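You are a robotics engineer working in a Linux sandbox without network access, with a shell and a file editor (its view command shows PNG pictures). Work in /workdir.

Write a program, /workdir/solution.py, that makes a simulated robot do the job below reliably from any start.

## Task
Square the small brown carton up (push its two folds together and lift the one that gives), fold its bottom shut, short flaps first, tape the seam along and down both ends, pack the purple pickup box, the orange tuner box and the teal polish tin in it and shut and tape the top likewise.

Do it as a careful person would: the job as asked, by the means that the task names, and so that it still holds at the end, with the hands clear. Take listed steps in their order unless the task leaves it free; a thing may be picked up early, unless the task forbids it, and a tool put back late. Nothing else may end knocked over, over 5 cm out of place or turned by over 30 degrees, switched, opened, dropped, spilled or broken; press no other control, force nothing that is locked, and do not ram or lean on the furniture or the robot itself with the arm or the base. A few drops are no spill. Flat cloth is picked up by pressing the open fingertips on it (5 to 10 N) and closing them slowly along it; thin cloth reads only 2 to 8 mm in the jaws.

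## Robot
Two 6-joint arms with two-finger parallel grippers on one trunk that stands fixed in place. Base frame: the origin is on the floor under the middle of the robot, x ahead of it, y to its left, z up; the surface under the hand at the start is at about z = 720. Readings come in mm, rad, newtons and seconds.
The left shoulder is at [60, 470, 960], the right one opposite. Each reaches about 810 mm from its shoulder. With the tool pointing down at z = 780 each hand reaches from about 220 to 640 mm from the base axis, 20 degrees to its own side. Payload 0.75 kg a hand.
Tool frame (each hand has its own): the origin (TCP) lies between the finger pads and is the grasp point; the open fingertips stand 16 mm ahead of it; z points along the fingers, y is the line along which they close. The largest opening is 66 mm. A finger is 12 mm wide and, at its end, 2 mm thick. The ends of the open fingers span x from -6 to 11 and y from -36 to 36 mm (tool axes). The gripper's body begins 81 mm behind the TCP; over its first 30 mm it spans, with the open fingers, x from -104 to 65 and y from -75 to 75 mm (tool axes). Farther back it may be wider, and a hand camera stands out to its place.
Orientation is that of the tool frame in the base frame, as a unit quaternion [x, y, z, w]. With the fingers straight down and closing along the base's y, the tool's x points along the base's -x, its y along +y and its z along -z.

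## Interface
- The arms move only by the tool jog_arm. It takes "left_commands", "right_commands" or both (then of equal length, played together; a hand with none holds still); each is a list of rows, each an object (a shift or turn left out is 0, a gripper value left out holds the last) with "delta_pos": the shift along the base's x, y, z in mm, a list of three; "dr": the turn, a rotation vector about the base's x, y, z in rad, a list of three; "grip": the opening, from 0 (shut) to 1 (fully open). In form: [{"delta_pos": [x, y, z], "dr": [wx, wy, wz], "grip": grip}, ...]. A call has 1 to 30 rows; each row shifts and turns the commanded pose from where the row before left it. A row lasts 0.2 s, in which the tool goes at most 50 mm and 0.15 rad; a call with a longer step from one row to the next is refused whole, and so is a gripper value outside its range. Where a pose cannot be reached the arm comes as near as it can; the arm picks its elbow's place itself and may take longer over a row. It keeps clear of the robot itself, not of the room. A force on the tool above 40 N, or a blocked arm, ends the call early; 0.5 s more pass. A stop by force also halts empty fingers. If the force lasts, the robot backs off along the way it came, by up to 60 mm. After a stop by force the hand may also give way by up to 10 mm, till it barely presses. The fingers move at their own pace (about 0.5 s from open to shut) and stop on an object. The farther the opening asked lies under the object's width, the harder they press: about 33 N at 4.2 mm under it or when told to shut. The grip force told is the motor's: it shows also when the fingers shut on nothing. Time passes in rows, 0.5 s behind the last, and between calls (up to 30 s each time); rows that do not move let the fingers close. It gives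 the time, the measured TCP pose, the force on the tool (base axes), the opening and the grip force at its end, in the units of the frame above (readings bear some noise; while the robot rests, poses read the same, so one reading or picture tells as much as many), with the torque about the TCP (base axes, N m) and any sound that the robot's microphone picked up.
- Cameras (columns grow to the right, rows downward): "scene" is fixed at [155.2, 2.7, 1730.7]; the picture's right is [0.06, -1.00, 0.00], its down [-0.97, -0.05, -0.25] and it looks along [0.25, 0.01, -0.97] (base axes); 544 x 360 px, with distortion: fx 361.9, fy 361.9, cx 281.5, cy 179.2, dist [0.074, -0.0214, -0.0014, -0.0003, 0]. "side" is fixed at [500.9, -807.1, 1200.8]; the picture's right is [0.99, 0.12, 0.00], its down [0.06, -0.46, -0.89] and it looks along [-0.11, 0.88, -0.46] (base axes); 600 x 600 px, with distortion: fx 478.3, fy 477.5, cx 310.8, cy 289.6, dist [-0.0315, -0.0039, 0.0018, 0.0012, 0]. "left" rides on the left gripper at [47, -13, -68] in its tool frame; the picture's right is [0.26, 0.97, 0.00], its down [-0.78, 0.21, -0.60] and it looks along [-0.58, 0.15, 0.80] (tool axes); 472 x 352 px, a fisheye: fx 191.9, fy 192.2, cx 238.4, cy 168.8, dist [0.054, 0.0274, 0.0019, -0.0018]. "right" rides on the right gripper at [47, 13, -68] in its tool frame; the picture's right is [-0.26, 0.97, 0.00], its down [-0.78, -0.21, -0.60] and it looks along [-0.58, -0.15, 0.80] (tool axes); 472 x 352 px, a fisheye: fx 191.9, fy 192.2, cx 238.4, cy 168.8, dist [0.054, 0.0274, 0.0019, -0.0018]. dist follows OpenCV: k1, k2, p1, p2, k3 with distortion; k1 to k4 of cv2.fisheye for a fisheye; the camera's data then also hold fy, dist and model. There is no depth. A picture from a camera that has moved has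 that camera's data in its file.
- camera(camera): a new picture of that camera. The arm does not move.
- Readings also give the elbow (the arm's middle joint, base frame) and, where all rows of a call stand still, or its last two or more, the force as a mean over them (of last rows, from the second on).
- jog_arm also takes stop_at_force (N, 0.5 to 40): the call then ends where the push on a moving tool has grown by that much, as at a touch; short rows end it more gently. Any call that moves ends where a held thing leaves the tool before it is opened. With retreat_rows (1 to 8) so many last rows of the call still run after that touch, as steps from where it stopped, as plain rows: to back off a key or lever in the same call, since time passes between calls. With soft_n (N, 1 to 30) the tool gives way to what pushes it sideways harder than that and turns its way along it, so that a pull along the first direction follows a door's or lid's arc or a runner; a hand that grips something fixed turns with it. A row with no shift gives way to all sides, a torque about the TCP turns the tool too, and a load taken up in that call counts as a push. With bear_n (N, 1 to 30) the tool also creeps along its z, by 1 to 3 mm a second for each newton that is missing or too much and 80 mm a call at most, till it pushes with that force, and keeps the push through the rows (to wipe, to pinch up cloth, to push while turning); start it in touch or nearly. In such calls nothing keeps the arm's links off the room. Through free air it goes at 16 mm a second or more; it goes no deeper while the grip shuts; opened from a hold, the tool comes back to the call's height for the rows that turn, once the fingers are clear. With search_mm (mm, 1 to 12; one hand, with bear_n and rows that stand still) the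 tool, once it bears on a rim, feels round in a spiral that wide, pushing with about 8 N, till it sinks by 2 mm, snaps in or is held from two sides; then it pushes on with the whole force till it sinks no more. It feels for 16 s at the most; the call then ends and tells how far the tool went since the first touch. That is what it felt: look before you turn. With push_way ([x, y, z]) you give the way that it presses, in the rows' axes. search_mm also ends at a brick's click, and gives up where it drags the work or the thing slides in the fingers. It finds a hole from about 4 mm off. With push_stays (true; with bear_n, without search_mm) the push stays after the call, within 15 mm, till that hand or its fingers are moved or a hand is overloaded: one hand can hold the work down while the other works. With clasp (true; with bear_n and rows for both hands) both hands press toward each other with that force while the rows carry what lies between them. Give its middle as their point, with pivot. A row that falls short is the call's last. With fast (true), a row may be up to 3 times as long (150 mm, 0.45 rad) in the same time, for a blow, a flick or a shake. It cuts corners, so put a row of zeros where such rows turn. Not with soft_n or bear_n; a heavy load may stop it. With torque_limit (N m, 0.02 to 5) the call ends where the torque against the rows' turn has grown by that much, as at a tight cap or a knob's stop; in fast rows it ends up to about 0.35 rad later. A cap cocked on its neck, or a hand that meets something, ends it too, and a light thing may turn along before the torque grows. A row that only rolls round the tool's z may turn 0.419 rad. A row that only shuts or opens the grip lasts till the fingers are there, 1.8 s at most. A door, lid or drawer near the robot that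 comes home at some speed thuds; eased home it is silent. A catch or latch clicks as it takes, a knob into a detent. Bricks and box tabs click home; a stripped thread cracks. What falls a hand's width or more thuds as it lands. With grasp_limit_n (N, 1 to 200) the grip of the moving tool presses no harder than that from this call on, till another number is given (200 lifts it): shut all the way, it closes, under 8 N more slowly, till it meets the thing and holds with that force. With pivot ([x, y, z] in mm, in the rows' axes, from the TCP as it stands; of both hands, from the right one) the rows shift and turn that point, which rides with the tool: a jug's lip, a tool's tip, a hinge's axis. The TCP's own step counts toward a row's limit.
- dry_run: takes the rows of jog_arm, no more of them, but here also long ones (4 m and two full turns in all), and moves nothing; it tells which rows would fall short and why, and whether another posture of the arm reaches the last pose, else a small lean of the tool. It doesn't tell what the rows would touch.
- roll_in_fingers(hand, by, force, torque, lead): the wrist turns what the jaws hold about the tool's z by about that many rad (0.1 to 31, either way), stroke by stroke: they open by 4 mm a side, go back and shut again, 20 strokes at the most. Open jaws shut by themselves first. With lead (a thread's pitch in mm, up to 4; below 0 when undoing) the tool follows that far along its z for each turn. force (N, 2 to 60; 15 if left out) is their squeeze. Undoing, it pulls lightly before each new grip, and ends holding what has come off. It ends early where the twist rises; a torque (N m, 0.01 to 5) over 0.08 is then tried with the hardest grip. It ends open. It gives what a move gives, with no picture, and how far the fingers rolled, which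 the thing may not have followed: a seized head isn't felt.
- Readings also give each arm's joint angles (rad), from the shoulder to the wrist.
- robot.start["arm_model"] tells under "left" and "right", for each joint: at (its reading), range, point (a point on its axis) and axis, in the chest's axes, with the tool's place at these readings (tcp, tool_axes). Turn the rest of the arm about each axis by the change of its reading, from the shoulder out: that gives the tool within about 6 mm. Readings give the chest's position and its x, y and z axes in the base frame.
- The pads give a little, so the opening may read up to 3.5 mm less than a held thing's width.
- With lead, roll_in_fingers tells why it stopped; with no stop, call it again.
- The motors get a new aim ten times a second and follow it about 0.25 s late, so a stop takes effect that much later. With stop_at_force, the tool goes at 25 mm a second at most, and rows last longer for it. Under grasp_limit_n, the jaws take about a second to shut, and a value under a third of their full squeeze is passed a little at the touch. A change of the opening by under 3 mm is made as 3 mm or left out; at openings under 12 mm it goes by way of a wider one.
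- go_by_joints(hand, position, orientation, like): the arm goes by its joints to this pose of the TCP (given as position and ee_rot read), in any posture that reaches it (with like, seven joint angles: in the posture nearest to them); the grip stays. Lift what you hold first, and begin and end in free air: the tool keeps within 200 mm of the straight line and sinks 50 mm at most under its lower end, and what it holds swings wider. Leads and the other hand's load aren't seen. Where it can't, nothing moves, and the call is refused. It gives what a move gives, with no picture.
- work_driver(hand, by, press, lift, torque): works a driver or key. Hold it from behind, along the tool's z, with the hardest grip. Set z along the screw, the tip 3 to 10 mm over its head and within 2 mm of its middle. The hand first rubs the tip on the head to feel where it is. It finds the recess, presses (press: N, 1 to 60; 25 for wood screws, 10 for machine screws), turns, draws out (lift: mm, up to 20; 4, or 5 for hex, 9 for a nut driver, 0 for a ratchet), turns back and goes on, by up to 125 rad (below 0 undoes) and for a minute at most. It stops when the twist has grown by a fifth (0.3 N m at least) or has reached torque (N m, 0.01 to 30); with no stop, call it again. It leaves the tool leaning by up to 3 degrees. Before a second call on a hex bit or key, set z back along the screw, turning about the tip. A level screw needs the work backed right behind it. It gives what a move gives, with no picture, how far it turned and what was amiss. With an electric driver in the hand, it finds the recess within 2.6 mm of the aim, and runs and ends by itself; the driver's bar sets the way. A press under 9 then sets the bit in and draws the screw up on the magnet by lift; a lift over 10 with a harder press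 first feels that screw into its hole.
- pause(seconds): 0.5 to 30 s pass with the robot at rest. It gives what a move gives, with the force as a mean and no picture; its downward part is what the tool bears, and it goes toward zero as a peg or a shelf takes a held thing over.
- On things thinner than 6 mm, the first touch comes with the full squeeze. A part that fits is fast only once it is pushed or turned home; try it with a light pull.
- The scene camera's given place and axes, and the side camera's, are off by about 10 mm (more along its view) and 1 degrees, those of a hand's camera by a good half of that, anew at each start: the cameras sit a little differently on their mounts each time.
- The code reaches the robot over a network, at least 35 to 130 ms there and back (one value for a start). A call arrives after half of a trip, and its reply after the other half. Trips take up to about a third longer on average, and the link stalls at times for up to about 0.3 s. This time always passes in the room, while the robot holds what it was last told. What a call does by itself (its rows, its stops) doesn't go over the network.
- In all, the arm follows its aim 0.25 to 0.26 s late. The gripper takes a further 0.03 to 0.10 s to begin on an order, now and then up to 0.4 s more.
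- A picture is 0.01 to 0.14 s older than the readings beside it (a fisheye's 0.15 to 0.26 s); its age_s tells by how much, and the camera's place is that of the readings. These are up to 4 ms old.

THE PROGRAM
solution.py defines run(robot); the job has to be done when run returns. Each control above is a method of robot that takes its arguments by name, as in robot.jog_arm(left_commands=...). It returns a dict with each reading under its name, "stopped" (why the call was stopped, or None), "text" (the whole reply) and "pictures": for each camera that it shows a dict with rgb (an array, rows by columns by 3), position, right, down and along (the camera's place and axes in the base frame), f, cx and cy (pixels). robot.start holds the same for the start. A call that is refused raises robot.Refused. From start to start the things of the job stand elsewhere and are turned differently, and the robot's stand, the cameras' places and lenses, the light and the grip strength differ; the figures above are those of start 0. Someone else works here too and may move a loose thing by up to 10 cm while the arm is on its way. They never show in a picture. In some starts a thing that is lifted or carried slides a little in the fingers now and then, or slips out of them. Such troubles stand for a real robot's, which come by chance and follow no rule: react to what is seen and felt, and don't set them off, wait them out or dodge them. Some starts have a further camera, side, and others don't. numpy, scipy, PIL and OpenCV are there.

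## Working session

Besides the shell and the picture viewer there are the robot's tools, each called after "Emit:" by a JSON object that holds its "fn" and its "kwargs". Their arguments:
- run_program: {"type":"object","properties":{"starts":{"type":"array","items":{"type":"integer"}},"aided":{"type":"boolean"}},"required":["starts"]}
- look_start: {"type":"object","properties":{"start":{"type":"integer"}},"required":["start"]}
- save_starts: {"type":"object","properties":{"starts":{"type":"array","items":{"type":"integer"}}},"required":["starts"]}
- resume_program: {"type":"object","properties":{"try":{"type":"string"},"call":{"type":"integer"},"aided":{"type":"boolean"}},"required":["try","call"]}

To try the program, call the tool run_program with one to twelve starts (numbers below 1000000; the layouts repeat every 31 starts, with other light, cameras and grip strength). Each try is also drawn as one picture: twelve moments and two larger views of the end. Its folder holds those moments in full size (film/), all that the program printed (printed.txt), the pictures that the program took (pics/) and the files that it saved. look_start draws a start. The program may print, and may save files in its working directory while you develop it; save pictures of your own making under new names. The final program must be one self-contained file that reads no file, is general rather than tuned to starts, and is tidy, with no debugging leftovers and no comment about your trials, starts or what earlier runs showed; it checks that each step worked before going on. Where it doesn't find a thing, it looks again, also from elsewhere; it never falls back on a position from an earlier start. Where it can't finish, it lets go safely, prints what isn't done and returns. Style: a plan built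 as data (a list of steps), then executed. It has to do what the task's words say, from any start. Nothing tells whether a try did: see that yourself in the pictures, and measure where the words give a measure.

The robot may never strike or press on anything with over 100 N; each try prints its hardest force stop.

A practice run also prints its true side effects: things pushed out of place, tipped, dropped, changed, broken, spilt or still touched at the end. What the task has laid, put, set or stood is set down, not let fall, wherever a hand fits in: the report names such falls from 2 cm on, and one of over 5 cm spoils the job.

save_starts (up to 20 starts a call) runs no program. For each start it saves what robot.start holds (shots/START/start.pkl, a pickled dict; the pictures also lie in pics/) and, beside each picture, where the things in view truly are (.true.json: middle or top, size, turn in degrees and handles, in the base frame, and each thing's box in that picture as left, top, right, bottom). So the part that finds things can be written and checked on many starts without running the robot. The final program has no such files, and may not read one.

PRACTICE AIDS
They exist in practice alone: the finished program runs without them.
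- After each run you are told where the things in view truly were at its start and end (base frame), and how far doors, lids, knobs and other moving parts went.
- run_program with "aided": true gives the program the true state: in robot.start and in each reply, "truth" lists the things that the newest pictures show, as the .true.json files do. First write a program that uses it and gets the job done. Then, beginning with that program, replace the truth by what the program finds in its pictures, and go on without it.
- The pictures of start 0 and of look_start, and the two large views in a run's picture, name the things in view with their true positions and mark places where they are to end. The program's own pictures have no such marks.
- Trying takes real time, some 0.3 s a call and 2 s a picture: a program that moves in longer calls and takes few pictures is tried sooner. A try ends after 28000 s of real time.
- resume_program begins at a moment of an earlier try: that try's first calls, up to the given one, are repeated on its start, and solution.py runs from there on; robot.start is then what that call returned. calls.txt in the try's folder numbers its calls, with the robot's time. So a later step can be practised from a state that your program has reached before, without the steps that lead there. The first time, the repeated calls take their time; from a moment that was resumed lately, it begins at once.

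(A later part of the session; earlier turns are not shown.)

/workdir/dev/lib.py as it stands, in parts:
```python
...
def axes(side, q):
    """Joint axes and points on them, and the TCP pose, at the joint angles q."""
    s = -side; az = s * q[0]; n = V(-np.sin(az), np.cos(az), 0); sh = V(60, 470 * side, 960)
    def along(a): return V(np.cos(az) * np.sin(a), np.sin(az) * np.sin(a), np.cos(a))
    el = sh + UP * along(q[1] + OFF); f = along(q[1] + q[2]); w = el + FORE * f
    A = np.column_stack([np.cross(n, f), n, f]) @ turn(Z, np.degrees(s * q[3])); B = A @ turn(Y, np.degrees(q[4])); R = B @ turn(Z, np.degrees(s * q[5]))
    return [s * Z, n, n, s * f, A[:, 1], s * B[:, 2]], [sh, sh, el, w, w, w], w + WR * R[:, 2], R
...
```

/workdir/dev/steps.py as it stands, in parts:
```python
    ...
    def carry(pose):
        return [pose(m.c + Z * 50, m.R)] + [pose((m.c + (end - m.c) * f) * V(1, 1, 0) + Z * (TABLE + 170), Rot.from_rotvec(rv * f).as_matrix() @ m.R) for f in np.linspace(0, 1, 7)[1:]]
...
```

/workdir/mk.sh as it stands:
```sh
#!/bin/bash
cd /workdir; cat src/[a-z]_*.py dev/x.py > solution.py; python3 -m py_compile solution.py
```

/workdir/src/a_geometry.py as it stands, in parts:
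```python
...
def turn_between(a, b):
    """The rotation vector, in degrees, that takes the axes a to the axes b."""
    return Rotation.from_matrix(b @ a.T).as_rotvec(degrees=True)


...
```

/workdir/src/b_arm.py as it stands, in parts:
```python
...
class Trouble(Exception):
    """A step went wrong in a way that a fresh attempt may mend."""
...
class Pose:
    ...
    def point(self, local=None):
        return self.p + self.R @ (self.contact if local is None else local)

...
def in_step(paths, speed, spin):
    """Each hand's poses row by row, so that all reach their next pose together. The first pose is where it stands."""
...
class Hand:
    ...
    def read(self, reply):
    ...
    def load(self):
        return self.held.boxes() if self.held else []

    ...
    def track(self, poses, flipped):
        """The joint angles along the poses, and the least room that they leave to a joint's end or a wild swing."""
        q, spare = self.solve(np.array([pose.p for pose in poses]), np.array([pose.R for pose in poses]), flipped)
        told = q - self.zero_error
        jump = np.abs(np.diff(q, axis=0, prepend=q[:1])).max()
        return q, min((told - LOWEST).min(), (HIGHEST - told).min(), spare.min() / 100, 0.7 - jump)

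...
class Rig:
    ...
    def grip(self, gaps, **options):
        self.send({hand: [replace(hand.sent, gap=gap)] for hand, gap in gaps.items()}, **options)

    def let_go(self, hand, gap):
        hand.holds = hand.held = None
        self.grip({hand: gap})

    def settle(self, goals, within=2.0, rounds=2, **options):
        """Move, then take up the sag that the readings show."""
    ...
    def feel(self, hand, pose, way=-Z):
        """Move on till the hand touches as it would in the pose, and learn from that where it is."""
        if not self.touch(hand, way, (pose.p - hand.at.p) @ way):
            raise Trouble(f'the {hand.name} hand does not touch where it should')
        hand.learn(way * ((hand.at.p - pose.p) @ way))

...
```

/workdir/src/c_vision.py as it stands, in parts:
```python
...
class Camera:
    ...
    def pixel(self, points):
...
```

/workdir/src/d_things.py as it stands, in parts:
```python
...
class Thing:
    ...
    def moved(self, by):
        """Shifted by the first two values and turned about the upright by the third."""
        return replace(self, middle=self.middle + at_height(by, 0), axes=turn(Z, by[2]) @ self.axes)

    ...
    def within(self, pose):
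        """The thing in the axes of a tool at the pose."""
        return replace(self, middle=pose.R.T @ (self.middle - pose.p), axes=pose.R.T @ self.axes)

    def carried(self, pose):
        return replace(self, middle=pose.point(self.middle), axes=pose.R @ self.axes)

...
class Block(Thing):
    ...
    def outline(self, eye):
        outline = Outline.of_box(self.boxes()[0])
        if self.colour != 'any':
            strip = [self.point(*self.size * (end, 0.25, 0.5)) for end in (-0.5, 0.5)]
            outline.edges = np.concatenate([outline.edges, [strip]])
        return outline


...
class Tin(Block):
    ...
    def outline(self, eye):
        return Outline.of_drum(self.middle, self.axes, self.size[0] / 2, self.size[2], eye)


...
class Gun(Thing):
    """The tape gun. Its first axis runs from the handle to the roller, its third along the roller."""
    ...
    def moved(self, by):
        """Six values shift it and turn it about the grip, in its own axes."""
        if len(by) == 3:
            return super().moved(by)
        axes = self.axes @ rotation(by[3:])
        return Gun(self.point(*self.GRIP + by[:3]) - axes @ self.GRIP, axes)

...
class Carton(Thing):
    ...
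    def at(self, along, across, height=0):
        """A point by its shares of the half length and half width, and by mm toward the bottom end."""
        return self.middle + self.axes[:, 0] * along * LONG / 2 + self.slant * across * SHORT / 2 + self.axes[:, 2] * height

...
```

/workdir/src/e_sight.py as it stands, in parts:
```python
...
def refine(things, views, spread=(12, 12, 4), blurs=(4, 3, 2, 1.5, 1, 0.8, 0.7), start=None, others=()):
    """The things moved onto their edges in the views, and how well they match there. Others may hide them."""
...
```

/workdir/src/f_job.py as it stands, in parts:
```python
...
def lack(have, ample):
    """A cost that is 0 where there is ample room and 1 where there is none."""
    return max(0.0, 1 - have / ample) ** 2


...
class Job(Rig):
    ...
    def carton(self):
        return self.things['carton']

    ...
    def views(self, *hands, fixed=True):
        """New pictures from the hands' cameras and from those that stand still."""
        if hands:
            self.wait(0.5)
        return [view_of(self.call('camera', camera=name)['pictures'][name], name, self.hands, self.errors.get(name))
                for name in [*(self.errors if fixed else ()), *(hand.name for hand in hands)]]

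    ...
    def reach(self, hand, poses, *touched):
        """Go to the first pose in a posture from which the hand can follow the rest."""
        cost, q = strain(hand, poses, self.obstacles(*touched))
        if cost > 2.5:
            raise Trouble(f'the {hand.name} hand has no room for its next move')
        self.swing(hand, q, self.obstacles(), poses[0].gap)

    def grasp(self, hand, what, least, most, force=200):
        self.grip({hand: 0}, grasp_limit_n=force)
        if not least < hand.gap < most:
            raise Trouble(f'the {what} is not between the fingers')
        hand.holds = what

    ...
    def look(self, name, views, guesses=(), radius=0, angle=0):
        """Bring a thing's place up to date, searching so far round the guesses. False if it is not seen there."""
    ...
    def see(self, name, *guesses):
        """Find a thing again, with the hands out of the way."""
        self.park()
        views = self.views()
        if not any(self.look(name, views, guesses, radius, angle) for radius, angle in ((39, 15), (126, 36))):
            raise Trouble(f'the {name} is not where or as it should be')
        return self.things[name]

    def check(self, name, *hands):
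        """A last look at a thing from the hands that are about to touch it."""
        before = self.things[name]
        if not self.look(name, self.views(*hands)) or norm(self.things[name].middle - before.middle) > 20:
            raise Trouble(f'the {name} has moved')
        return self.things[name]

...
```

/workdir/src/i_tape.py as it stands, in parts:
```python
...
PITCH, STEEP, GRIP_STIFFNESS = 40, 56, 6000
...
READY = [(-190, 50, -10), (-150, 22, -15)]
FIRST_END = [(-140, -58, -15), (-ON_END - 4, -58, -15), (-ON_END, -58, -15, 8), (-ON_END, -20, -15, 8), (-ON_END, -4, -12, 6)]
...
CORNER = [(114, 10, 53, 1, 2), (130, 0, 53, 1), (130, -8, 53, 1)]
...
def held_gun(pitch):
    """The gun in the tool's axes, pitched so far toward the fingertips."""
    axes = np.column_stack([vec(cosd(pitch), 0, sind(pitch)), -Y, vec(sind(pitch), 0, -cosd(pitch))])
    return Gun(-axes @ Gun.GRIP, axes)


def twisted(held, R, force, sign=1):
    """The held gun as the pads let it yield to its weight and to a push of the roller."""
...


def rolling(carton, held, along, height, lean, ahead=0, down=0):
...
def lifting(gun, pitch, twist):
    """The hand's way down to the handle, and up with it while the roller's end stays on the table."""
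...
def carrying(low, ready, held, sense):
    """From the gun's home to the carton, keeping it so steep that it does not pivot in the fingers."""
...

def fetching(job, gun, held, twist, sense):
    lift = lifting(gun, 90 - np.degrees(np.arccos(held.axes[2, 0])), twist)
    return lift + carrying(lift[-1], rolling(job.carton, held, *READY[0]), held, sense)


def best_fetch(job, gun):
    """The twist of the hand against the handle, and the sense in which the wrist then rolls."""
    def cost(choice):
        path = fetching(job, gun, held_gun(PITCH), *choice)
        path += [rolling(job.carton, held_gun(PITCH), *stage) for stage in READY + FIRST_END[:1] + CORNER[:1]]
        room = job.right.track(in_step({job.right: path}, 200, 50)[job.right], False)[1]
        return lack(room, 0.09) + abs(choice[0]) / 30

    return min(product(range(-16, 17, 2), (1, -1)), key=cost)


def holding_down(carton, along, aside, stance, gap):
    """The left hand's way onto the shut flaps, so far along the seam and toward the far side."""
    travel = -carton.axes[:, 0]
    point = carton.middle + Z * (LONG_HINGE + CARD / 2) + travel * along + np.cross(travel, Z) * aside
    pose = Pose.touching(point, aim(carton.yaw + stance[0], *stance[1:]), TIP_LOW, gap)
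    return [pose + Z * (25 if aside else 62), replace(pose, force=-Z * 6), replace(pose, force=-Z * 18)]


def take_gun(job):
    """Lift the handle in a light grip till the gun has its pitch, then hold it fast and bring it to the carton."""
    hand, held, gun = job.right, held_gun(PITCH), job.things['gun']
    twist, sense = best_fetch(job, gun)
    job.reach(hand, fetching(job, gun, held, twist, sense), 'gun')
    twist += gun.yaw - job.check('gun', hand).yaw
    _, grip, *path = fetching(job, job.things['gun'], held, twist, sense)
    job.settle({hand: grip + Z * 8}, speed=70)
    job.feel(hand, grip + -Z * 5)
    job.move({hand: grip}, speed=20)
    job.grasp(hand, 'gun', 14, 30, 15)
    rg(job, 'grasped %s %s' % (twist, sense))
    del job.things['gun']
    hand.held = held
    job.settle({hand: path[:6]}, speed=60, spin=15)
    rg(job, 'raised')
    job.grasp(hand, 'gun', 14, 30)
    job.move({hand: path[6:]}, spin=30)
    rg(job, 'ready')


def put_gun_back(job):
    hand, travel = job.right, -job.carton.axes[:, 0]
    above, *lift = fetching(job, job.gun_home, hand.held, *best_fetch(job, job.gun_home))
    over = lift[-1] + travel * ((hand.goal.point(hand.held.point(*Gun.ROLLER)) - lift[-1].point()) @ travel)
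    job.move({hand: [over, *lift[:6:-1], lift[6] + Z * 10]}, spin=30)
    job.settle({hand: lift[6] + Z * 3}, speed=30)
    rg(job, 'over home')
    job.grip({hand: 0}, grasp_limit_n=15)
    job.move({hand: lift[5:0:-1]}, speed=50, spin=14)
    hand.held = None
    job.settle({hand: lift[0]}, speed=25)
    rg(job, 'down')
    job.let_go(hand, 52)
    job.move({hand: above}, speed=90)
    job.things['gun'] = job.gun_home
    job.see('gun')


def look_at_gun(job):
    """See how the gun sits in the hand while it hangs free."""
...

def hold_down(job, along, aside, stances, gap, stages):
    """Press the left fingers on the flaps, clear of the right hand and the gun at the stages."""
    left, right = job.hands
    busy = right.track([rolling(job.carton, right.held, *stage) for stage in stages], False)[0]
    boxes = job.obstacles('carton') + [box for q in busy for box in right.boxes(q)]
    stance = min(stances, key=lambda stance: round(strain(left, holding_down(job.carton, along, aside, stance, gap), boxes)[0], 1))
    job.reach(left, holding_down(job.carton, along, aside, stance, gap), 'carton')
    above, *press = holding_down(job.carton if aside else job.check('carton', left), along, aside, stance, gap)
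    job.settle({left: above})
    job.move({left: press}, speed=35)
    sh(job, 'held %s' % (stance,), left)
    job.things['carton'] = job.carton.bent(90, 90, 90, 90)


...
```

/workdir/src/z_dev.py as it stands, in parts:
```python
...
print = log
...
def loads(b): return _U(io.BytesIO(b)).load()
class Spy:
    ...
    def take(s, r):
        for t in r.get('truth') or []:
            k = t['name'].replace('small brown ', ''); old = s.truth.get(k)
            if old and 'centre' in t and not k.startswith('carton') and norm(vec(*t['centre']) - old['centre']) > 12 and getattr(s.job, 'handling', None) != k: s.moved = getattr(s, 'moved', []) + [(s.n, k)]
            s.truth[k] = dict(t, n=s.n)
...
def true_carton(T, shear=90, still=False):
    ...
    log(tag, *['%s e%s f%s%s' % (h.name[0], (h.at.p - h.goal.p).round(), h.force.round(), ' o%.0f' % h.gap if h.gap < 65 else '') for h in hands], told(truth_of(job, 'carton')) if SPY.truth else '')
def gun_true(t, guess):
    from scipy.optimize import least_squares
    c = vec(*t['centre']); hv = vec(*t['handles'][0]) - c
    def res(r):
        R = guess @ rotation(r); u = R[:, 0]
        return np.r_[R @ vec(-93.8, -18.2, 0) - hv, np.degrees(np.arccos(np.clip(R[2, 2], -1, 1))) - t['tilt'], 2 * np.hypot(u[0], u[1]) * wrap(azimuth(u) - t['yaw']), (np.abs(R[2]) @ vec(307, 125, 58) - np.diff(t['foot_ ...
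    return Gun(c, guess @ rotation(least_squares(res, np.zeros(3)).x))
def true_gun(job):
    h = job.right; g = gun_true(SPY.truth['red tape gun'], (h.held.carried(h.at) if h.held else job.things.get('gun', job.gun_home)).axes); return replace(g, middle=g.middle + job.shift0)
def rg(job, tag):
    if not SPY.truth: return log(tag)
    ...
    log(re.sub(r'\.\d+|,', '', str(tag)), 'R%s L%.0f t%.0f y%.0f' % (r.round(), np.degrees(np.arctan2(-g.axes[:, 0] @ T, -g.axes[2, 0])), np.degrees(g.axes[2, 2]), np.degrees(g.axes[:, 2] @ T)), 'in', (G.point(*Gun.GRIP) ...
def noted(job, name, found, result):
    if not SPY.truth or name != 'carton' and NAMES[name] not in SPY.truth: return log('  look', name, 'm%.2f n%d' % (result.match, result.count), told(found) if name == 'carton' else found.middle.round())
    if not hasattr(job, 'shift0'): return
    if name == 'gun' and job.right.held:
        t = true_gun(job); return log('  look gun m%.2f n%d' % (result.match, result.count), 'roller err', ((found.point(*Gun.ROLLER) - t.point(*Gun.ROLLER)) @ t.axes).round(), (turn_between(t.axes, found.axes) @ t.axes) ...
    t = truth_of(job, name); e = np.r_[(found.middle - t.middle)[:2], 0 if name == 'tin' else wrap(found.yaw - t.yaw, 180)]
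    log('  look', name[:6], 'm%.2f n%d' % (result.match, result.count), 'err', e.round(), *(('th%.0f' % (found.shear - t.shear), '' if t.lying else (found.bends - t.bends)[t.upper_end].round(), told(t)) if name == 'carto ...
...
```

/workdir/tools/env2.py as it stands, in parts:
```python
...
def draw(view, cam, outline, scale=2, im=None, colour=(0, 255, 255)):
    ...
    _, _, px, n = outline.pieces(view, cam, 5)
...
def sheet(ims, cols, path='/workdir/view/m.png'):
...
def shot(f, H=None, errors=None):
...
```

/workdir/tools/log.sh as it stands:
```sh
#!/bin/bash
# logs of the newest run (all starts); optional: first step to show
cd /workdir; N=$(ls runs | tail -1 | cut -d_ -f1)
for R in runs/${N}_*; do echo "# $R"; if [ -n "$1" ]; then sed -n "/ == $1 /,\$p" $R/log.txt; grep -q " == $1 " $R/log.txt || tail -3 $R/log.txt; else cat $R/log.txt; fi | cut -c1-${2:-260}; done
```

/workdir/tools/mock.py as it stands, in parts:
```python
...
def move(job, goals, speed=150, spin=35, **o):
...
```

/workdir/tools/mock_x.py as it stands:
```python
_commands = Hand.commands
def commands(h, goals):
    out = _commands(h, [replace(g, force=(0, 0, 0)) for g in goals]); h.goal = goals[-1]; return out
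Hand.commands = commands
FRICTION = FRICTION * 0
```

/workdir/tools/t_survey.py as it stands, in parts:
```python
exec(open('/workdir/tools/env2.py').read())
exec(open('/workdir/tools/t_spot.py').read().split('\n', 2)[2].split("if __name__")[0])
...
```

Emit:
{"fn": "resume_program", "kwargs": {"try": "068_start0", "call": 229, "aided": true}}

```text
start 0: the program ran to its end; ended at 611 s after 103 calls; force stops 0; side effects: tape gun is still touched; order carton back bottom is still touched; order carton front bottom is still touched; picture: runs/069_start0/film.png
truly, at the start (base frame, mm): small brown carton middle [357.0, -93.0, 722.0], turned -82.0 degrees; purple pickup box middle [366.0, 298.0, 749.0], turned 46.0 degrees; small brown carton inside top [313.0, -99.0, 793.0], turned -82.0 degrees; orange tuner box middle [431.0, 228.0, 751.0], turned 39.0 degrees; teal polish tin middle [496.0, 158.0, 754.0], turned 43.0 degrees; small brown carton left wall middle [352.0, -58.0, 728.0], turned to 2.0 degrees (shut 90.0, open 0.0); order board middle [431.0, 228.0, 724.0], turned 43.0 degrees; small brown carton left bottom flap middle [270.0, -70.0, 728.0], turned to 0.0 degrees (shut 90.0, open 0.0); small brown carton front bottom flap middle [271.0, -105.0, 722.0], turned to 0.0 degrees (shut 90.0, open 0.0); small brown carton left top flap middle [433.0, -46.0, 728.0], turned to 0.0 degrees (shut 90.0, open 0.0); small brown carton front top flap middle [442.0, -80.0, 722.0], turned to 0.0 degrees (shut 90.0, open 0.0); small brown carton back wall middle [377.0, -231.0, 731.0], turned to 178.0 degrees (shut 90.0, open 0.0); small brown carton back bottom flap middle [291.0, -243.0, 731.0], turned to 0.0 degrees (shut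 90.0, open 0.0); small brown carton back top flap middle [462.0, -219.0, 731.0], turned to 0.0 degrees (shut 90.0, open 0.0); small brown carton right wall middle [382.0, -266.0, 724.0], turned to 2.0 degrees (shut 90.0, open 0.0); small brown carton right bottom flap middle [300.0, -278.0, 724.0], turned to -0.0 degrees (shut 90.0, open 0.0)
truly, at the end (base frame, mm): small brown carton middle [451.0, 55.0, 842.0], turned 128.0 degrees; purple pickup box middle [366.0, 298.0, 749.0], turned 46.0 degrees; small brown carton inside top [395.0, 10.0, 887.0], turned 128.0 degrees; orange tuner box middle [431.0, 228.0, 751.0], turned 39.0 degrees; teal polish tin middle [496.0, 158.0, 754.0], turned 43.0 degrees; small brown carton left bottom flap middle [438.0, -45.0, 889.0], turned to 89.2 degrees (shut 90.0, open 0.0); small brown carton left wall middle [460.0, -73.0, 841.0], turned to 89.0 degrees (shut 90.0, open 0.0); small brown carton back bottom flap middle [365.0, -11.0, 898.0], turned to 82.1 degrees (shut 90.0, open 0.0); red tape gun middle [299.0, -51.0, 980.0], turned -58.0 degrees; small brown carton back wall middle [336.0, -33.0, 842.0], turned to 91.0 degrees (shut 90.0, open 0.0); small brown carton front bottom flap middle [423.0, 33.0, 899.0], turned to 80.7 degrees (shut 90.0, open 0.0); small brown carton left top flap middle [459.0, -72.0, 759.0], turned to 0.0 degrees (shut 90.0, open 0.0); small brown carton right bottom flap middle [349.0, 66.0, 890.0], turned to 89.3 degrees (shut 90.0, open 0.0); small brown carton back top flap middle [337.0, -31.0, 756.0], turned to 1.1 degrees (shut 90.0, open 0.0); small brown carton right wall middle [327.0, 95.0, 843.0], turned to 89.0 degrees (shut 90.0, open 0.0); small brown carton right top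 flap middle [327.0, 96.0, 761.0], turned to 0.0 degrees (shut 90.0, open 0.0)
truly, parts that move: small brown carton left wall turns from 90 (shut) to 0 (open) degrees: 2 at the start, 2 to 91.7 on the way, 89 at the end; small brown carton left bottom flap turns from 90 (shut) to 0 (open) degrees: 0 at the start, 0 to 125 on the way, 89.2 at the end; small brown carton front bottom flap turns from 90 (shut) to 0 (open) degrees: 0 at the start, 0 to 90.3 on the way, 80.7 at the end; small brown carton left top flap turns from 90 (shut) to 0 (open) degrees: 0 at the start, 0 to 0 on the way, 0 at the end; small brown carton front top flap turns from 90 (shut) to 0 (open) degrees: 0 at the start, -1.6 to 2.5 on the way, 0.8 at the end; small brown carton back wall turns from 90 (shut) to 0 (open) degrees: 178 at the start, 88.3 to 178 on the way, 91 at the end; small brown carton back bottom flap turns from 90 (shut) to 0 (open) degrees: 0 at the start, -0.9 to 90.3 on the way, 82.1 at the end; small brown carton back top flap turns from 90 (shut) to 0 (open) degrees: 0 at the start, -2.7 to 2.6 on the way, 1.1 at the end
```

```bash
cd /workdir && tools/log.sh 5
```

```text
# runs/069_start0
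229 == 5 tape the bottom t452
233  look carton m0.54 n243 err [0 -1 0] th1 [2 0 2 3] C[397 -128 841] d-68 th90 B[52 87 52 87]
237 near l e[1 2 -4] f[-2 3 1] o40 r e[0 0 -3] f[-2 -1 2] o40 C[397 -128 841] d-68 th90 B[52 87 52 87]
238 shoved l e[1 2 -4] f[2 0 -2] o40 r e[-1 1 -3] f[-2 -3 0] o40 C[387 -143 842] d-48 th87 B[51 89 51 89]
244  look carton m0.55 n277 err [-1 -1 0] th1 [1 0 53 90] C[386 -143 841] d-49 th87 B[51 89 0 0]
250  look gun m0.50 n334 err [-5 3 0]
256 grasped -15 -1 R[-436 -230 -145] L90 t57 y0 in [6 4 -3] [-4 -41 12] e[1 -1 3] f[-2 1 0] o25 C[386 -143] d-49 [51 0]
258 raised R[-424 -280 -111] L17 t17 y-52 in [15 6 -6] [1 15 0] e[1 1 -1] f[-1 0 -6] o22 C[386 -143] d-49 [51 0]
260 ready R[-181 56 31] L-10 t-13 y6 in [21 -8 -3] [3 15 0] e[1 -2 -4] f[-3 5 -3] o22 C[386 -143] d-49 [51 51]
265  look carton m0.50 n365 err [-1 -2 0] th1 [3 0 3 1] C[386 -143 841] d-49 th87 B[51 89 51 89]
269 held (0, 42) l e[-3 1 2] f[3 -7 23] C[386 -142 841] d-49 th87
272 (-150 22 -15) R[-144 57 9] L-15 t-14 y5 in [21 -8 -2] [1 15 0] e[-3 2 2] f[2 -2 -5] o22 C[386 -142] d-49 
276  look carton m0.47 n356 err [-1 -2 0] th0 [-1 -2 0 0] C[386 -142 841] d-49 th87
280  look gun m0.31 n282 roller err [-28 9 51] [1 -15 0]
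281 (-140 -58 -15) R[-133 55 -72] L-15 t-14 y4 in [21 -7 -2] [0 15 0] e[-2 0 0] f[-1 1 -2] o22 C[386 -142] d-49 
282 (-124 -58 -15) R[-121 56 -73] L-15 t-13 y5 in [21 -7 -2] [1 15 0] e[-5 0 -1] f[-4 4 -4] o22 C[386 -142] d-49 
283 (-120 -58 -15 8) R[-121 48 -69] L-18 t-14 y1 in [23 -7 -2] [-5 13 9] e[-23 3 0] f[-10 -1 -5] o25 C[386 -141] d-49 
284 (-120 -20 -15 8) R[-122 38 -37] L-17 t-13 y-3 in [23 -7 -2] [-9 11 11] e[-19 1 -2] f[-12 1 -8] o26 C[386 -141] d-48 
285 (-120 -4 -12 6) R[-123 40 -25] L-12 t-12 y-2 in [23 -7 -3] [-7 11 11] e[-8 2 0] f[-8 1 -6] o26 C[386 -141] d-48 
286 (-116 8 -8 3 4) R[-123 32 -27] L-4 t-10 y-5 in [24 -8 -1] [-7 11 9] e[5 -3 -7] f[-5 4 -4] o24 C[386 -141] d-48 
287 (-108 11 -4 2 6) R[-122 30 -27] L1 t-10 y-6 in [23 -8 0] [-6 12 6] e[-3 -7 -12] f[-4 4 -4] o23 C[386 -141] d-48 
288 (-60 11 0 2 6) R[-123 33 -26] L11 t-10 y-5 in [24 -8 0] [-3 14 8] e[-41 -12 -12] f[-8 4 -3] o23 C[386 -141] d-48 
289 (-12 11 0 2 6) R[-124 21 -26] L17 t-5 y-10 in [24 -7 0] [-8 10 10] e[-77 -11 -12] f[-14 5 -4] o25 C[385 -141] d-48 
294  ! heard: rip
301 held (-45, 60, -45) l e[-4 -1 1] f[0 -2 28] o0 C[394 14 841] d-52 th90
302 (40 11 10 2 6) R[-122 -70 -29] L16 t-9 y-7 in [28 -7 3] [-2 13 6] e[-30 -6 -12] f[-8 -4 -6] o23 C[394 14] d-52 
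303 (70 11 28 2 6) R[-136 -70 -20] L36 t-5 y-8 in [29 -6 3] [-3 12 8] e[-63 -2 -8] f[-17 -2 -6] o23 C[394 14] d-52 
304  ! heard: snap
304 (88 11 45 1 6) R[-86 -95 5] L53 t6 y-11 in [30 -6 2] [-8 4 11] e[-16 1 2] f[-5 -2 1] o24 C[393 14] d-52 
305 (104 11 53 1 5) R[-68 -95 7] L60 t7 y-11 in [30 -5 1] [-9 4 10] e[-14 1 0] f[-6 -3 1] o24 C[393 14] d-52 
306 (114 10 53 1 2) R[-50 -96 6] L60 t5 y-10 in [30 -5 1] [-7 4 7] e[-4 1 -1] f[-5 -4 -2] o23 C[393 14] d-52 
307 (130 0 53 1) R[-39 -96 6] L62 t4 y-9 in [31 -5 1] [-6 3 6] e[-6 3 5] f[-6 -2 -3] o22 C[393 14] d-52 
308 (130 -8 53 1) R[-38 -96 5] L63 t5 y-10 in [31 -5 2] [-7 3 5] e[-6 4 12] f[0 0 2] o22 C[393 14] d-52 
312  look gun m0.29 n124 roller err [-46 -33 -8] [7 1 -12]
315 (130 -8 53 1) R[-39 -94 5] L67 t4 y-11 in [31 -5 1] [-5 4 8] e[-3 1 4] f[-4 -3 3] o23 C[393 14] d-52 
316 (120 -8 54 -3) R[-58 -96 6] L71 t4 y-9 in [30 -5 2] [-4 3 6] e[-6 1 -7] f[3 0 0] o22 C[393 14] d-52 
317 (120 -8 54 -8) R[-84 -94 9] L73 t3 y-5 in [30 -3 3] [-2 4 1] e[-28 3 -11] f[-3 -3 -3] o21 C[393 14] d-52 
318 (120 -35 54 -8 1) R[-86 -94 6] L78 t5 y-6 in [31 -4 2] [-1 3 3] e[-31 1 7] f[3 -1 4] o22 C[393 14] d-52 
319 (120 -62 48 -8 1) R[-89 -94 8] L80 t5 y-8 in [29 -4 2] [0 2 8] e[-26 -1 18] f[9 1 6] o23 C[393 14] d-52 
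324 (120 -62 41 -7) R[-94 -93 7] L75 t6 y-10 in [29 -4 3] [-2 1 8] e[-25 2 22] f[9 1 8] o23 C[393 14] d-52 
325 (120 -61 34 -7) R[-102 -95 7] L69 t7 y-11 in [30 -5 3] [-4 0 9] e[-25 4 25] f[10 0 9] o23 C[394 14] d-52 
326 (123 -60 26 -6) R[-105 -95 7] L63 t9 y-13 in [30 -5 3] [-7 -2 11] e[-25 10 32] f[10 1 15] o24 C[394 14] d-52 
326  heard 
327  ! stopped in row 5 (right hand): the arm was blocked; the commanded pose is now the measured one 
327 FAILED Trouble('stopped in row 5 (right hand): the arm was blocked; the commanded pose is now the measured one') [('tape_seam', 1833), ('roll', 1809), ('move', 355)] [(257, 'red tape gun'), (260, 'red tape gun'), (270, 'red tape gun'), (281, 'red tape gun'
332  l e[-5 -2 5] f[-1 2 6] o0 r e[1 0 0] f[0 3 -4] o22 C[393 12 842] d-52 th89 B[82 89 81 89]
```

```bash
cd /workdir && ls runs/069_start0/*.pkl | tr '\n' ' '; cat tools/env2.py tools/env3.py; cat tools/mock.py
```

```text
runs/069_start0/marks.pkl runs/069_start0/s0232_scene.pkl runs/069_start0/s0233_side.pkl runs/069_start0/s0243_scene.pkl runs/069_start0/s0244_side.pkl runs/069_start0/s0248_scene.pkl runs/069_start0/s0249_side.pkl runs/069_start0/s0250_right.pkl runs/069_start0/s0263_scene.pkl runs/069_start0/s0264_side.pkl runs/069_start0/s0265_left.pkl runs/069_start0/s0274_scene.pkl runs/069_start0/s0275_side.pkl runs/069_start0/s0276_left.pkl runs/069_start0/s0278_scene.pkl runs/069_start0/s0279_side.pkl runs/069_start0/s0280_left.pkl runs/069_start0/s0291_scene.pkl runs/069_start0/s0292_side.pkl runs/069_start0/s0293_left.pkl runs/069_start0/s0310_scene.pkl runs/069_start0/s0311_side.pkl runs/069_start0/s0312_left.pkl runs/069_start0/s0321_scene.pkl runs/069_start0/s0322_side.pkl runs/069_start0/s0323_left.pkl runs/069_start0/s0329_scene.pkl runs/069_start0/s0330_side.pkl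 runs/069_start0/s0331_left.pkl runs/069_start0/s0332_right.pkl import glob as _g, json, pickle, os, sys, time
for _f in sorted(_g.glob('/workdir/src/[a-y]_*.py')): exec(compile(open(_f).read(), _f, 'exec'), globals())
np.set_printoptions(precision=1, suppress=True, linewidth=200)
def start(s): return pickle.load(open(f'/workdir/shots/{s}/start.pkl', 'rb'))
def truth0(s):
    t = {}
    for c in ['scene', 'side', 'left', 'right']:
        for th in json.load(open(f'/workdir/shots/{s}/pics/000_{c}.true.json'))['things']: t[th['name'].replace('small brown ', '')] = th
    return t
def draw(view, cam, outline, scale=2, im=None, colour=(0, 255, 255)):
    if im is None: im = cv2.resize(view.rgb, None, fx=scale, fy=scale, interpolation=cv2.INTER_CUBIC)
    _, _, px, n = outline.pieces(view, cam, 5)
    for p in (px + 0.5) * scale - 0.5: cv2.circle(im, (int(p[0] * 16), int(p[1] * 16)), 14, colour, -1, cv2.LINE_AA, 4)
    return im
def sheet(ims, cols, path='/workdir/view/m.png'):
    h = max(i.shape[0] for i in ims); w = max(i.shape[1] for i in ims); o = np.zeros((h * -(-len(ims) // cols), w * cols, 3), np.uint8)
    for k, i in enumerate(ims): o[k // cols * h:k // cols * h + i.shape[0], k % cols * w:k % cols * w + i.shape[1]] = i
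    cv2.imwrite(path, o[..., ::-1])
def label(im, t): im = np.ascontiguousarray(im); cv2.putText(im, str(t), (3, 13), 0, 0.45, (255, 255, 0)); return im
NAMES = {'carton': 'carton', 'board': 'order board', 'purple box': 'purple pickup box', 'orange box': 'orange tuner box', 'tin': 'teal polish tin', 'gun': 'red tape gun'}
def true_carton(T, shear=90, still=False):
    T = {k[7:]: t for k, t in T.items() if k.startswith('carton ') and 'pivot' in t}
    n = max(t.get('n', 0) for t in T.values()); T = {k: t for k, t in T.items() if t.get('n', 0) == n or still}
    th = [180 - t['now'] if k == 'back wall' else t['now'] for k, t in T.items() if k.endswith('wall')]
    m = Carton(vec(0, 0, 0), np.eye(3), th[0] if th else shear, np.zeros((2, 4))); A, B = [], []; g = m.slant; o = np.cross(g, Z)
    for k, t in T.items():
        w = k.split()
        if w[1] == 'wall': p, ax = m.at(*{'right': (1, -1), 'back': (1, 1), 'left': (-1, 1)}[w[0]]), Z
        else:
            e = 1 if w[1] == 'bottom' else -1; m.bends[(e + 1) // 2, ['front', 'right', 'back', 'left'].index(w[0])] = t['now']
            p, ax = {'front': (m.at(0, -1, e * 50.5) - Y * 1.7, -X), 'back': (m.at(0, 1, e * 50.5) + Y * 1.7, X), 'right': (m.at(1, 0, e * 47) + o * 1.7, -g), 'left': (m.at(-1, 0, e * 47) - o * 1.7, g)}[w[0]]; ax = ax * e
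        A += [p - ax * 30, p + ax * 30]; B += [vec(*t['pivot']) - vec(*t['axis']) * 30, vec(*t['pivot']) + vec(*t['axis']) * 30]
    A, B = np.array(A), np.array(B); R = Rotation.align_vectors(B - B.mean(0), A - A.mean(0))[0].as_matrix()
    return Carton(B.mean(0) - R @ A.mean(0), R, m.shear, m.bends)
def true_things(t):
    out = {'carton': true_carton(t, still=True)}
    for k, o in {**goods(), 'board': Block(vec(0, 0, TABLE + 4.5), np.eye(3), vec(150, 290, 9), 'any'), 'gun': Gun(vec(0, 0, TABLE + 29), np.eye(3))}.items():
        if NAMES[k] in t: out[k] = o.placed(vec(*t[NAMES[k]]['centre']), t[NAMES[k]]['yaw'])
    return out
import io
class _U(pickle.Unpickler):
    def persistent_load(s, i): return None if i == 'robot' else globals()[i]
def loads(b): return _U(io.BytesIO(b)).load()
def shot(f, H=None, errors=None):
    p, t, h = pickle.load(open(f, 'rb')); h = loads(h); name = f[:-4].split('_')[-1]
    if H:
        for a, b in zip(H, h): a.joints, a.gap = b.joints - b.zero_error + a.zero_error, b.gap
    return view_of(p, name, H or h, (errors or {}).get(name, np.zeros(6))), t
SURVEYS = sorted(_g.glob('/workdir/runs/06[12]_*'))
def last_truth(d): return pickle.load(open(sorted(_g.glob(d + '/s*.pkl'))[-1], 'rb'))[1]
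exec(open('/workdir/tools/t_lay.py').read().split("if __name__")[0])
L = pickle.load(open('/workdir/view/layouts.pkl', 'rb')); S = pickle.load(open('/workdir/view/surveys.pkl', 'rb'))
def job_for(s):
    class Rb: pass
    r = Rb(); r.start = start(s); job = Job(r); job.things, job.leaflet = dict(L[s][0]), L[s][1]
    for d in SURVEYS:
        if d.endswith('start%d' % s): job.things = true_things(last_truth(d))
    if 'gun' not in job.things: job.things['gun'] = Gun(vec(0, 0, TABLE + 29), np.eye(3)).placed(vec(420, -490, 0), 0)
    return job

def why(h, P, job, *but):
    st = in_step({h: P}, 200, 50)[h]; q, room = max((h.track(st, f) for f in (0, 1)), key=lambda r: r[1]); cl = h.clearance(q, job.obstacles('carton', *but), max(p.gap or 0 for p in P))
    k = int(np.argmax([norm(p.force) for p in st]))
    return 'room%.2f cl%d@%d/%d str%d jump%.2f q5[%d %d]' % (room, cl.min(), cl.argmin(), len(cl), norm(h.pose(q[k] + h.give(q[k], st[k])).p - h.pose(q[k]).p), np.abs(np.diff(q, axis=0)).max(), *np.degrees([q[:, 4].min(), q[:, 4].max()]))
"""Kinematic smoke test of the whole plan, without vision: mock.py [-v] [-a step] starts..."""
exec(open('/workdir/tools/env3.py').read())
import traceback
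V = '-v' in sys.argv
FIRST, LAST = int(os.environ.get('A', 1)), int(os.environ.get('B', 99))
_b, _t = standing_carton(*WORK, BOTTOM), standing_carton(*WORK, TOP)
STATES = {3: _b.sheared(76), 4: _b.bent(0, 60, 0, 60), 5: _b.bent(52, 87, 52, 87).moved([8, 5, -8]), 6: standing_carton(*TAPING, BOTTOM).bent(90, 90, 90, 90), 7: _t, 10: _t, 12: _t.bent(52, 87, 52, 87)}
def log(*a):
    if V: print('   ', *a)
def sh(job, tag='', *h): log(tag)
rg = sh
class Mock:
    class Refused(Exception): pass
    def __init__(s, r):
        s.start = r; s.H = {n: Hand(n) for n in ('left', 'right')}; s.t = 0; s.n = 0; s.worst = (99, ''); s.what = ''
        for h in s.H.values(): h.read(r); h.cmd = h.pose(h.joints)
    def line(s): return [f.lineno for f in traceback.extract_stack() if re.search('/src/[g-y]', f.filename)][-1:].__repr__()
    def reply(s):
        s.n += 1; o = {'text': '', 'stopped': None, 'clock': s.t}
        for n, h in s.H.items(): o.update({n + '_position': h.cmd.p, n + '_ee_rot': Rotation.from_matrix(h.cmd.R).as_quat(), n + '_joint angles': np.insert(h.joints, 2, 0), n + '_ft_force': np.zeros(3), n + '_opening': h.gap})
        return o
    def jog_arm(s, **k):
        rows = {n: k[n + '_commands'] for n in s.H if n + '_commands' in k}
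        for i in range(len(next(iter(rows.values())))):
            s.t += 0.2
            for n in rows:
                h, row = s.H[n], rows[n][i]; assert norm(vec(*row['delta_pos'])) <= 50 and norm(vec(*row['dr'])) <= 0.15 and len(rows[n]) <= 30
                h.cmd = Pose(h.cmd.p + row['delta_pos'], rotation(np.degrees(row['dr'])) @ h.cmd.R); q = h.joints_near(h.cmd, h.joints)
                bad = norm(h.pose(q).p - h.cmd.p) > 1 or (q < LOWEST).any() or (q > HIGHEST).any()
                if bad or np.abs(q - h.joints).max() > 0.9: s.faults.add((s.what, n, 'LIMIT' if bad else 'jump', s.line()))
                h.joints = q; h.gap = row.get('grip', h.gap / JAWS) * JAWS
        s.t += 0.6; return s.reply()
    def pause(s, seconds): s.t += seconds; return s.reply()
    def go_by_joints(s, hand, position, orientation, like):
        h = s.H[hand]; h.joints = np.delete(like, 2); h.cmd = h.pose(h.joints); s.t += 3; return s.reply()
_move = Rig.move
def move(job, goals, speed=150, spin=35, **o):
    rows = in_step({h: [h.goal, *(p if isinstance(p, list) else [p])] for h, p in goals.items()}, 150, 35); q = {h: h.joints for h in job.hands}; M = job.robot
    for i in range(len(next(iter(rows.values())))):
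        for h in rows: q[h] = h.joints_near(rows[h][i], q[h])
        for h in rows:
            gap = rows[h][i].gap if rows[h][i].gap is not None else h.gap
            for k, boxes in (('plate', []), ('hands', job.other(h).boxes(q[job.other(h)])[2:]), ('things', job.obstacles('carton', 'board', *getattr(job, 'exempt', ())))):
                c = h.clearance(q[h][None], boxes, gap)[0]
                if c < 3: key = (M.what, h.name[0], k, M.line()); M.near[key] = min(M.near.get(key, 9), int(c)); break
    return _move(job, goals, speed, spin, **o)
Rig.move = move
Job.views = lambda job, *h, **k: []
def look(job, name, views, guesses=(), *a, **k):
    if guesses: job.things[name] = guesses[0]
    return True
Job.look = look
def touch(job, hand, way, expected, *a, **k): job.shift({hand: way * expected}); hand.halt(); return True
Job.touch = touch
def grasp(job, hand, what, least, most, force=200): job.grip({hand: (least + most) / 2}); hand.holds = what
Job.grasp = grasp
if os.path.exists('/workdir/tools/mock_x.py'): exec(open('/workdir/tools/mock_x.py').read())
for s in [int(a) for a in sys.argv[1:] if a.isdigit()] or range(31):
    job = job_for(s); job.robot = M = Mock(job.robot.start); M.faults = set(); M.near = {}; job.gun_home = job.things['gun']; t0 = time.time(); ts = []
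    try:
        job.park()
        if FIRST > 1: job.things['carton'] = STATES[FIRST]
        for what, do, *a in PLAN[FIRST:LAST]:
            M.what = what[:14]; log('==', what); do(job, *a); ts.append(int(M.t))
    except Trouble as e: print(s, 'TROUBLE', what, e, [(f.name, f.lineno) for f in traceback.extract_tb(e.__traceback__)[1:4]])
    print(s, 't', ts, 'calls', M.n, 'cpu %d' % (time.time() - t0), *sorted(M.faults, key=str), *['%s:%d' % (' '.join(k), v) for k, v in M.near.items()])
```

```bash
cd /workdir && cat > tools/env4.py <<'EOF'
exec(open('/workdir/tools/env2.py').read())
_z = open('/workdir/src/z_dev.py').read()
exec(_z[_z.index('def true_carton'):_z.index('def true_things')]); exec(_z[_z.index('def gun_true'):_z.index('def true_gun')])
def job_of(d):
    m = pickle.load(open(d + '/marks.pkl', 'rb')); return loads(m[max(m)][1])
def shots(d, *ns):
    job = job_of(d); V = []
    for n in ns:
        f, = _g.glob('%s/s%04d_*.pkl' % (d, n)); v, t = shot(f, None, job.errors); V.append(v); job.left, job.right = job.hands = loads(pickle.load(open(f, 'rb'))[2])
    return job, V, t
def crop(im, px, half, scale):
    x, y = (np.asarray(px) * scale).astype(int); im = cv2.copyMakeBorder(im, half, half, half, half, cv2.BORDER_CONSTANT); x = np.clip(x, 0, im.shape[1] - 2 * half); y = np.clip(y, 0, im.shape[0] - 2 * half); return im[y:y + 2 * half, x:x + 2 * half]
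EOF
cat > tools/t_gun.py <<'EOF'
exec(open('/workdir/tools/env4.py').read())
d = sys.argv[1]; n = int(sys.argv[2])
job, V, t = shots(d, n - 2, n - 1, n); h = job.right
g = gun_true(t['red tape gun'], h.held.carried(h.at).axes); g = replace(g, middle=g.middle + job.shift0)
ims = []
for v, s in zip(V, (3, 2, 1.5)):
    im = draw(v, v.camera, g.outline(v.camera.place), s); im = (im * (0.5 + 0.5 * cv2.resize(v.usable, im.shape[1::-1])[..., None])).astype(np.uint8)
    ims.append(crop(im, v.camera.pixel(g.middle), 230, s))
sheet(ims, 3)
(f,), r = refine([g], V, g.spread, others=[true_carton(t)])
print(r.match, r.count, r.score, (f.point(*Gun.ROLLER) - g.point(*Gun.ROLLER)) @ g.axes, turn_between(g.axes, f.axes) @ g.axes, r.doubt[:6])
EOF
python3 tools/t_gun.py runs/069_start0 280
```

```text
0.4050348082927891 253 12.261250266161717 [-0.1  2.6  6.1] [-1.1 -1.   0.3] [0.5 0.6 0.5 0.4 0.2 0.2]
```

View /workdir/view/m.png

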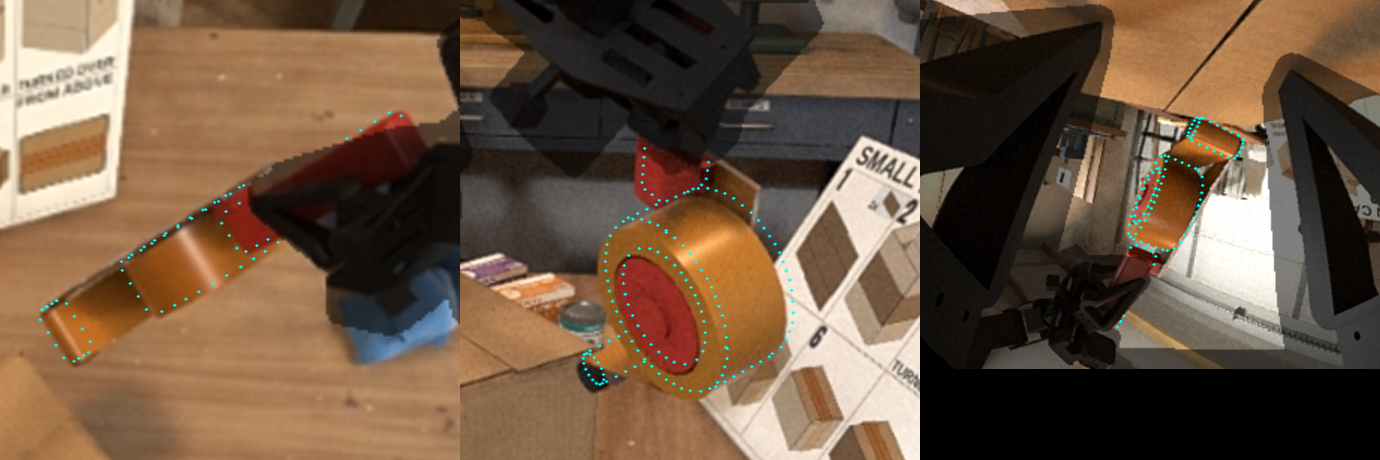

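```bash
cd /workdir && python3 - <<'EOF'
import re
p='src/i_tape.py'; s=open(p).read()
a=s.index('def fetching'); b=s.index('def holding_down')
s=s[:a]+'''def fetching(job, gun, held, twist, sense):
    lift = lifting(gun, 90 - np.degrees(np.arccos(held.axes[2, 0])), twist)
    return lift, carrying(lift[-1], rolling(job.carton, held, *READY[0]), held, sense)


def best_fetch(job, gun):
    """The twist of the hand against the handle, and the sense in which the wrist then rolls."""
    def cost(choice):
        work = [rolling(job.carton, held_gun(PITCH), *stage) for stage in READY + FIRST_END[:1] + CORNER[:1]]
        path = sum(fetching(job, gun, held_gun(PITCH), *choice), []) + work
        room = job.right.track(in_step({job.right: path}, 200, 50)[job.right], False)[1]
        return lack(room, 0.09) + abs(choice[0]) / 30

    return min(product(range(-16, 17, 2), (1, -1)), key=cost)


'''+s[b:]
a=s.index('def take_gun'); b=s.index('def hold_down')
s=s[:a]+'''def take_gun(job):
    """Lift the handle in a light grip till the gun has its pitch, then hold it fast and bring it to the carton."""
    hand, held, gun = job.right, held_gun(PITCH), job.things['gun']
    twist, sense = best_fetch(job, gun)
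    job.reach(hand, sum(fetching(job, gun, held, twist, sense), []), 'gun')
    twist += gun.yaw - job.check('gun', hand).yaw
    (_, grip, *lift), carry = fetching(job, job.things['gun'], held, twist, sense)
    job.settle({hand: grip + Z * 8}, speed=70)
    job.feel(hand, grip + -Z * 5)
    job.move({hand: grip}, speed=20)
    job.grasp(hand, 'gun', 14, 30, 15)
    rg(job, 'grasped %s %s' % (twist, sense))
    del job.things['gun']
    hand.held = held
    job.settle({hand: lift}, speed=60, spin=15)
    rg(job, 'raised')
    job.grasp(hand, 'gun', 14, 30)
    job.move({hand: carry}, spin=30)
    rg(job, 'ready')


def put_gun_back(job):
    hand, travel = job.right, -job.carton.axes[:, 0]
    (above, flat, *lift, raised), carry = fetching(job, job.gun_home, hand.held, *best_fetch(job, job.gun_home))
    over = carry[-1] + travel * ((hand.goal.point(hand.held.point(*Gun.ROLLER)) - carry[-1].point()) @ travel)
    job.move({hand: [over, *carry[::-1], raised + Z * 10]}, spin=30)
    job.settle({hand: raised + Z * 3}, speed=30)
    rg(job, 'over home')
    job.grip({hand: 0}, grasp_limit_n=15)
    job.move({hand: lift[::-1]}, speed=50, spin=14)
    hand.held = None
    job.settle({hand: flat}, speed=25)
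    rg(job, 'down')
    job.let_go(hand, 52)
    job.move({hand: above}, speed=90)
    job.things['gun'] = job.gun_home
    job.see('gun')


def look_at_gun(job):
    """See how the gun sits in the hand while it hangs free."""
    hand = job.right
    gun = job.things['gun'] = twisted(hand.held, hand.at.R, np.zeros(3)).carried(hand.at)
    guesses = [gun.moved([slide, 0, 0, 0, pitch, 0]) for slide, pitch in product((0, 10), range(-10, 16, 5))]
    seen = job.look('gun', [view for view in job.views(job.left) if view.name != 'side'], guesses)
    hand.held = twisted(job.things.pop('gun').within(hand.at), hand.at.R, np.zeros(3), -1)
    if not seen:
        raise Trouble('the gun does not sit in the hand as it should')


'''+s[b:]
open(p,'w').write(s)
EOF
sed -i 's/^    def noted/    def noted/' src/f_job.py
python3 - <<'EOF'
import re
p='/workdir/src/z_dev.py'; s=open(p).read()
s=s.replace("not k.startswith('carton') and norm", "not k.startswith(('carton', 'red')) and norm")
open(p,'w').write(s)
EOF
cat >> tools/t_gun.py <<'EOF'
V = [v for v in V if v.name != 'side']; g0 = h.held.carried(h.at); t0 = time.time()
for sl, pi in product((0, 10), range(-10, 16, 5)):
    (f,), r = refine([g0.moved([sl, 0, 0, 0, pi, 0])], V, g.spread, others=[true_carton(t)])
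    print(sl, pi, '%.2f %d %.0f' % (r.match, r.count, r.score), (f.point(*Gun.ROLLER) - g.point(*Gun.ROLLER)) @ g.axes, turn_between(g.axes, f.axes) @ g.axes)
print(time.time() - t0)
EOF
python3 tools/t_gun.py runs/069_start0 280; ./mk.sh
```

```text
0.4050348082927891 253 12.261250266161717 [-0.1  2.6  6.1] [-1.1 -1.   0.3] [0.5 0.6 0.5 0.4 0.2 0.2]
0 -10 0.20 118 -40 [-42.3   5.8  80.8] [  2.6 -25.7  -0.2]
0 -5 0.23 119 -39 [-41.   -1.1  70.5] [ -1.1 -22.3  -4.1]
0 0 0.43 143 11 [-28.6   7.1  49.9] [ -0.4 -14.5  -0.1]
0 5 0.29 142 -27 [-23.4   6.5  33. ] [ -3.  -10.7  -0.8]
0 10 0.40 117 5 [-19.8   4.3   8. ] [-0.3 -2.2 -1.3]
0 15 0.43 126 16 [-18.5   6.8   4.6] [-2.4 -0.3  0.6]
10 -10 0.18 126 -50 [-29.6   7.1  83.3] [  0.9 -24.6  -0.1]
10 -5 0.20 119 -43 [-24.6  14.6  69.7] [  0.3 -21.    1.7]
10 0 0.46 148 19 [-16.8  17.3  52.1] [ -0.6 -14.3   2.6]
10 5 0.30 148 -28 [-15.   11.9  35.7] [ -2.7 -10.1   0.2]
10 10 0.28 125 -25 [-10.8   4.2  17.4] [ 0.5 -5.4 -0.9]
10 15 0.40 132 11 [-10.4   4.8   3.8] [-2.8  0.2 -0.6]
1.2080357074737549
```

```bash
cd /workdir && cat > tools/t_sat.py <<'EOF'
exec(open('/workdir/tools/env4.py').read())
d = sys.argv[1]; ims = []
for n in map(int, sys.argv[2:]):
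    job, V, t = shots(d, n - 2, n)
    for v in V:
        s = v.redness + v.yellowness
        ims += [cv2.resize(v.rgb, (470, 330)), cv2.resize(cv2.applyColorMap(np.clip(s * 100, 0, 255).astype(np.uint8), cv2.COLORMAP_TURBO)[..., ::-1], (470, 330))]
sheet(ims, 4)
EOF
python3 tools/t_sat.py runs/069_start0 280 312
```

```text
(no output)
```

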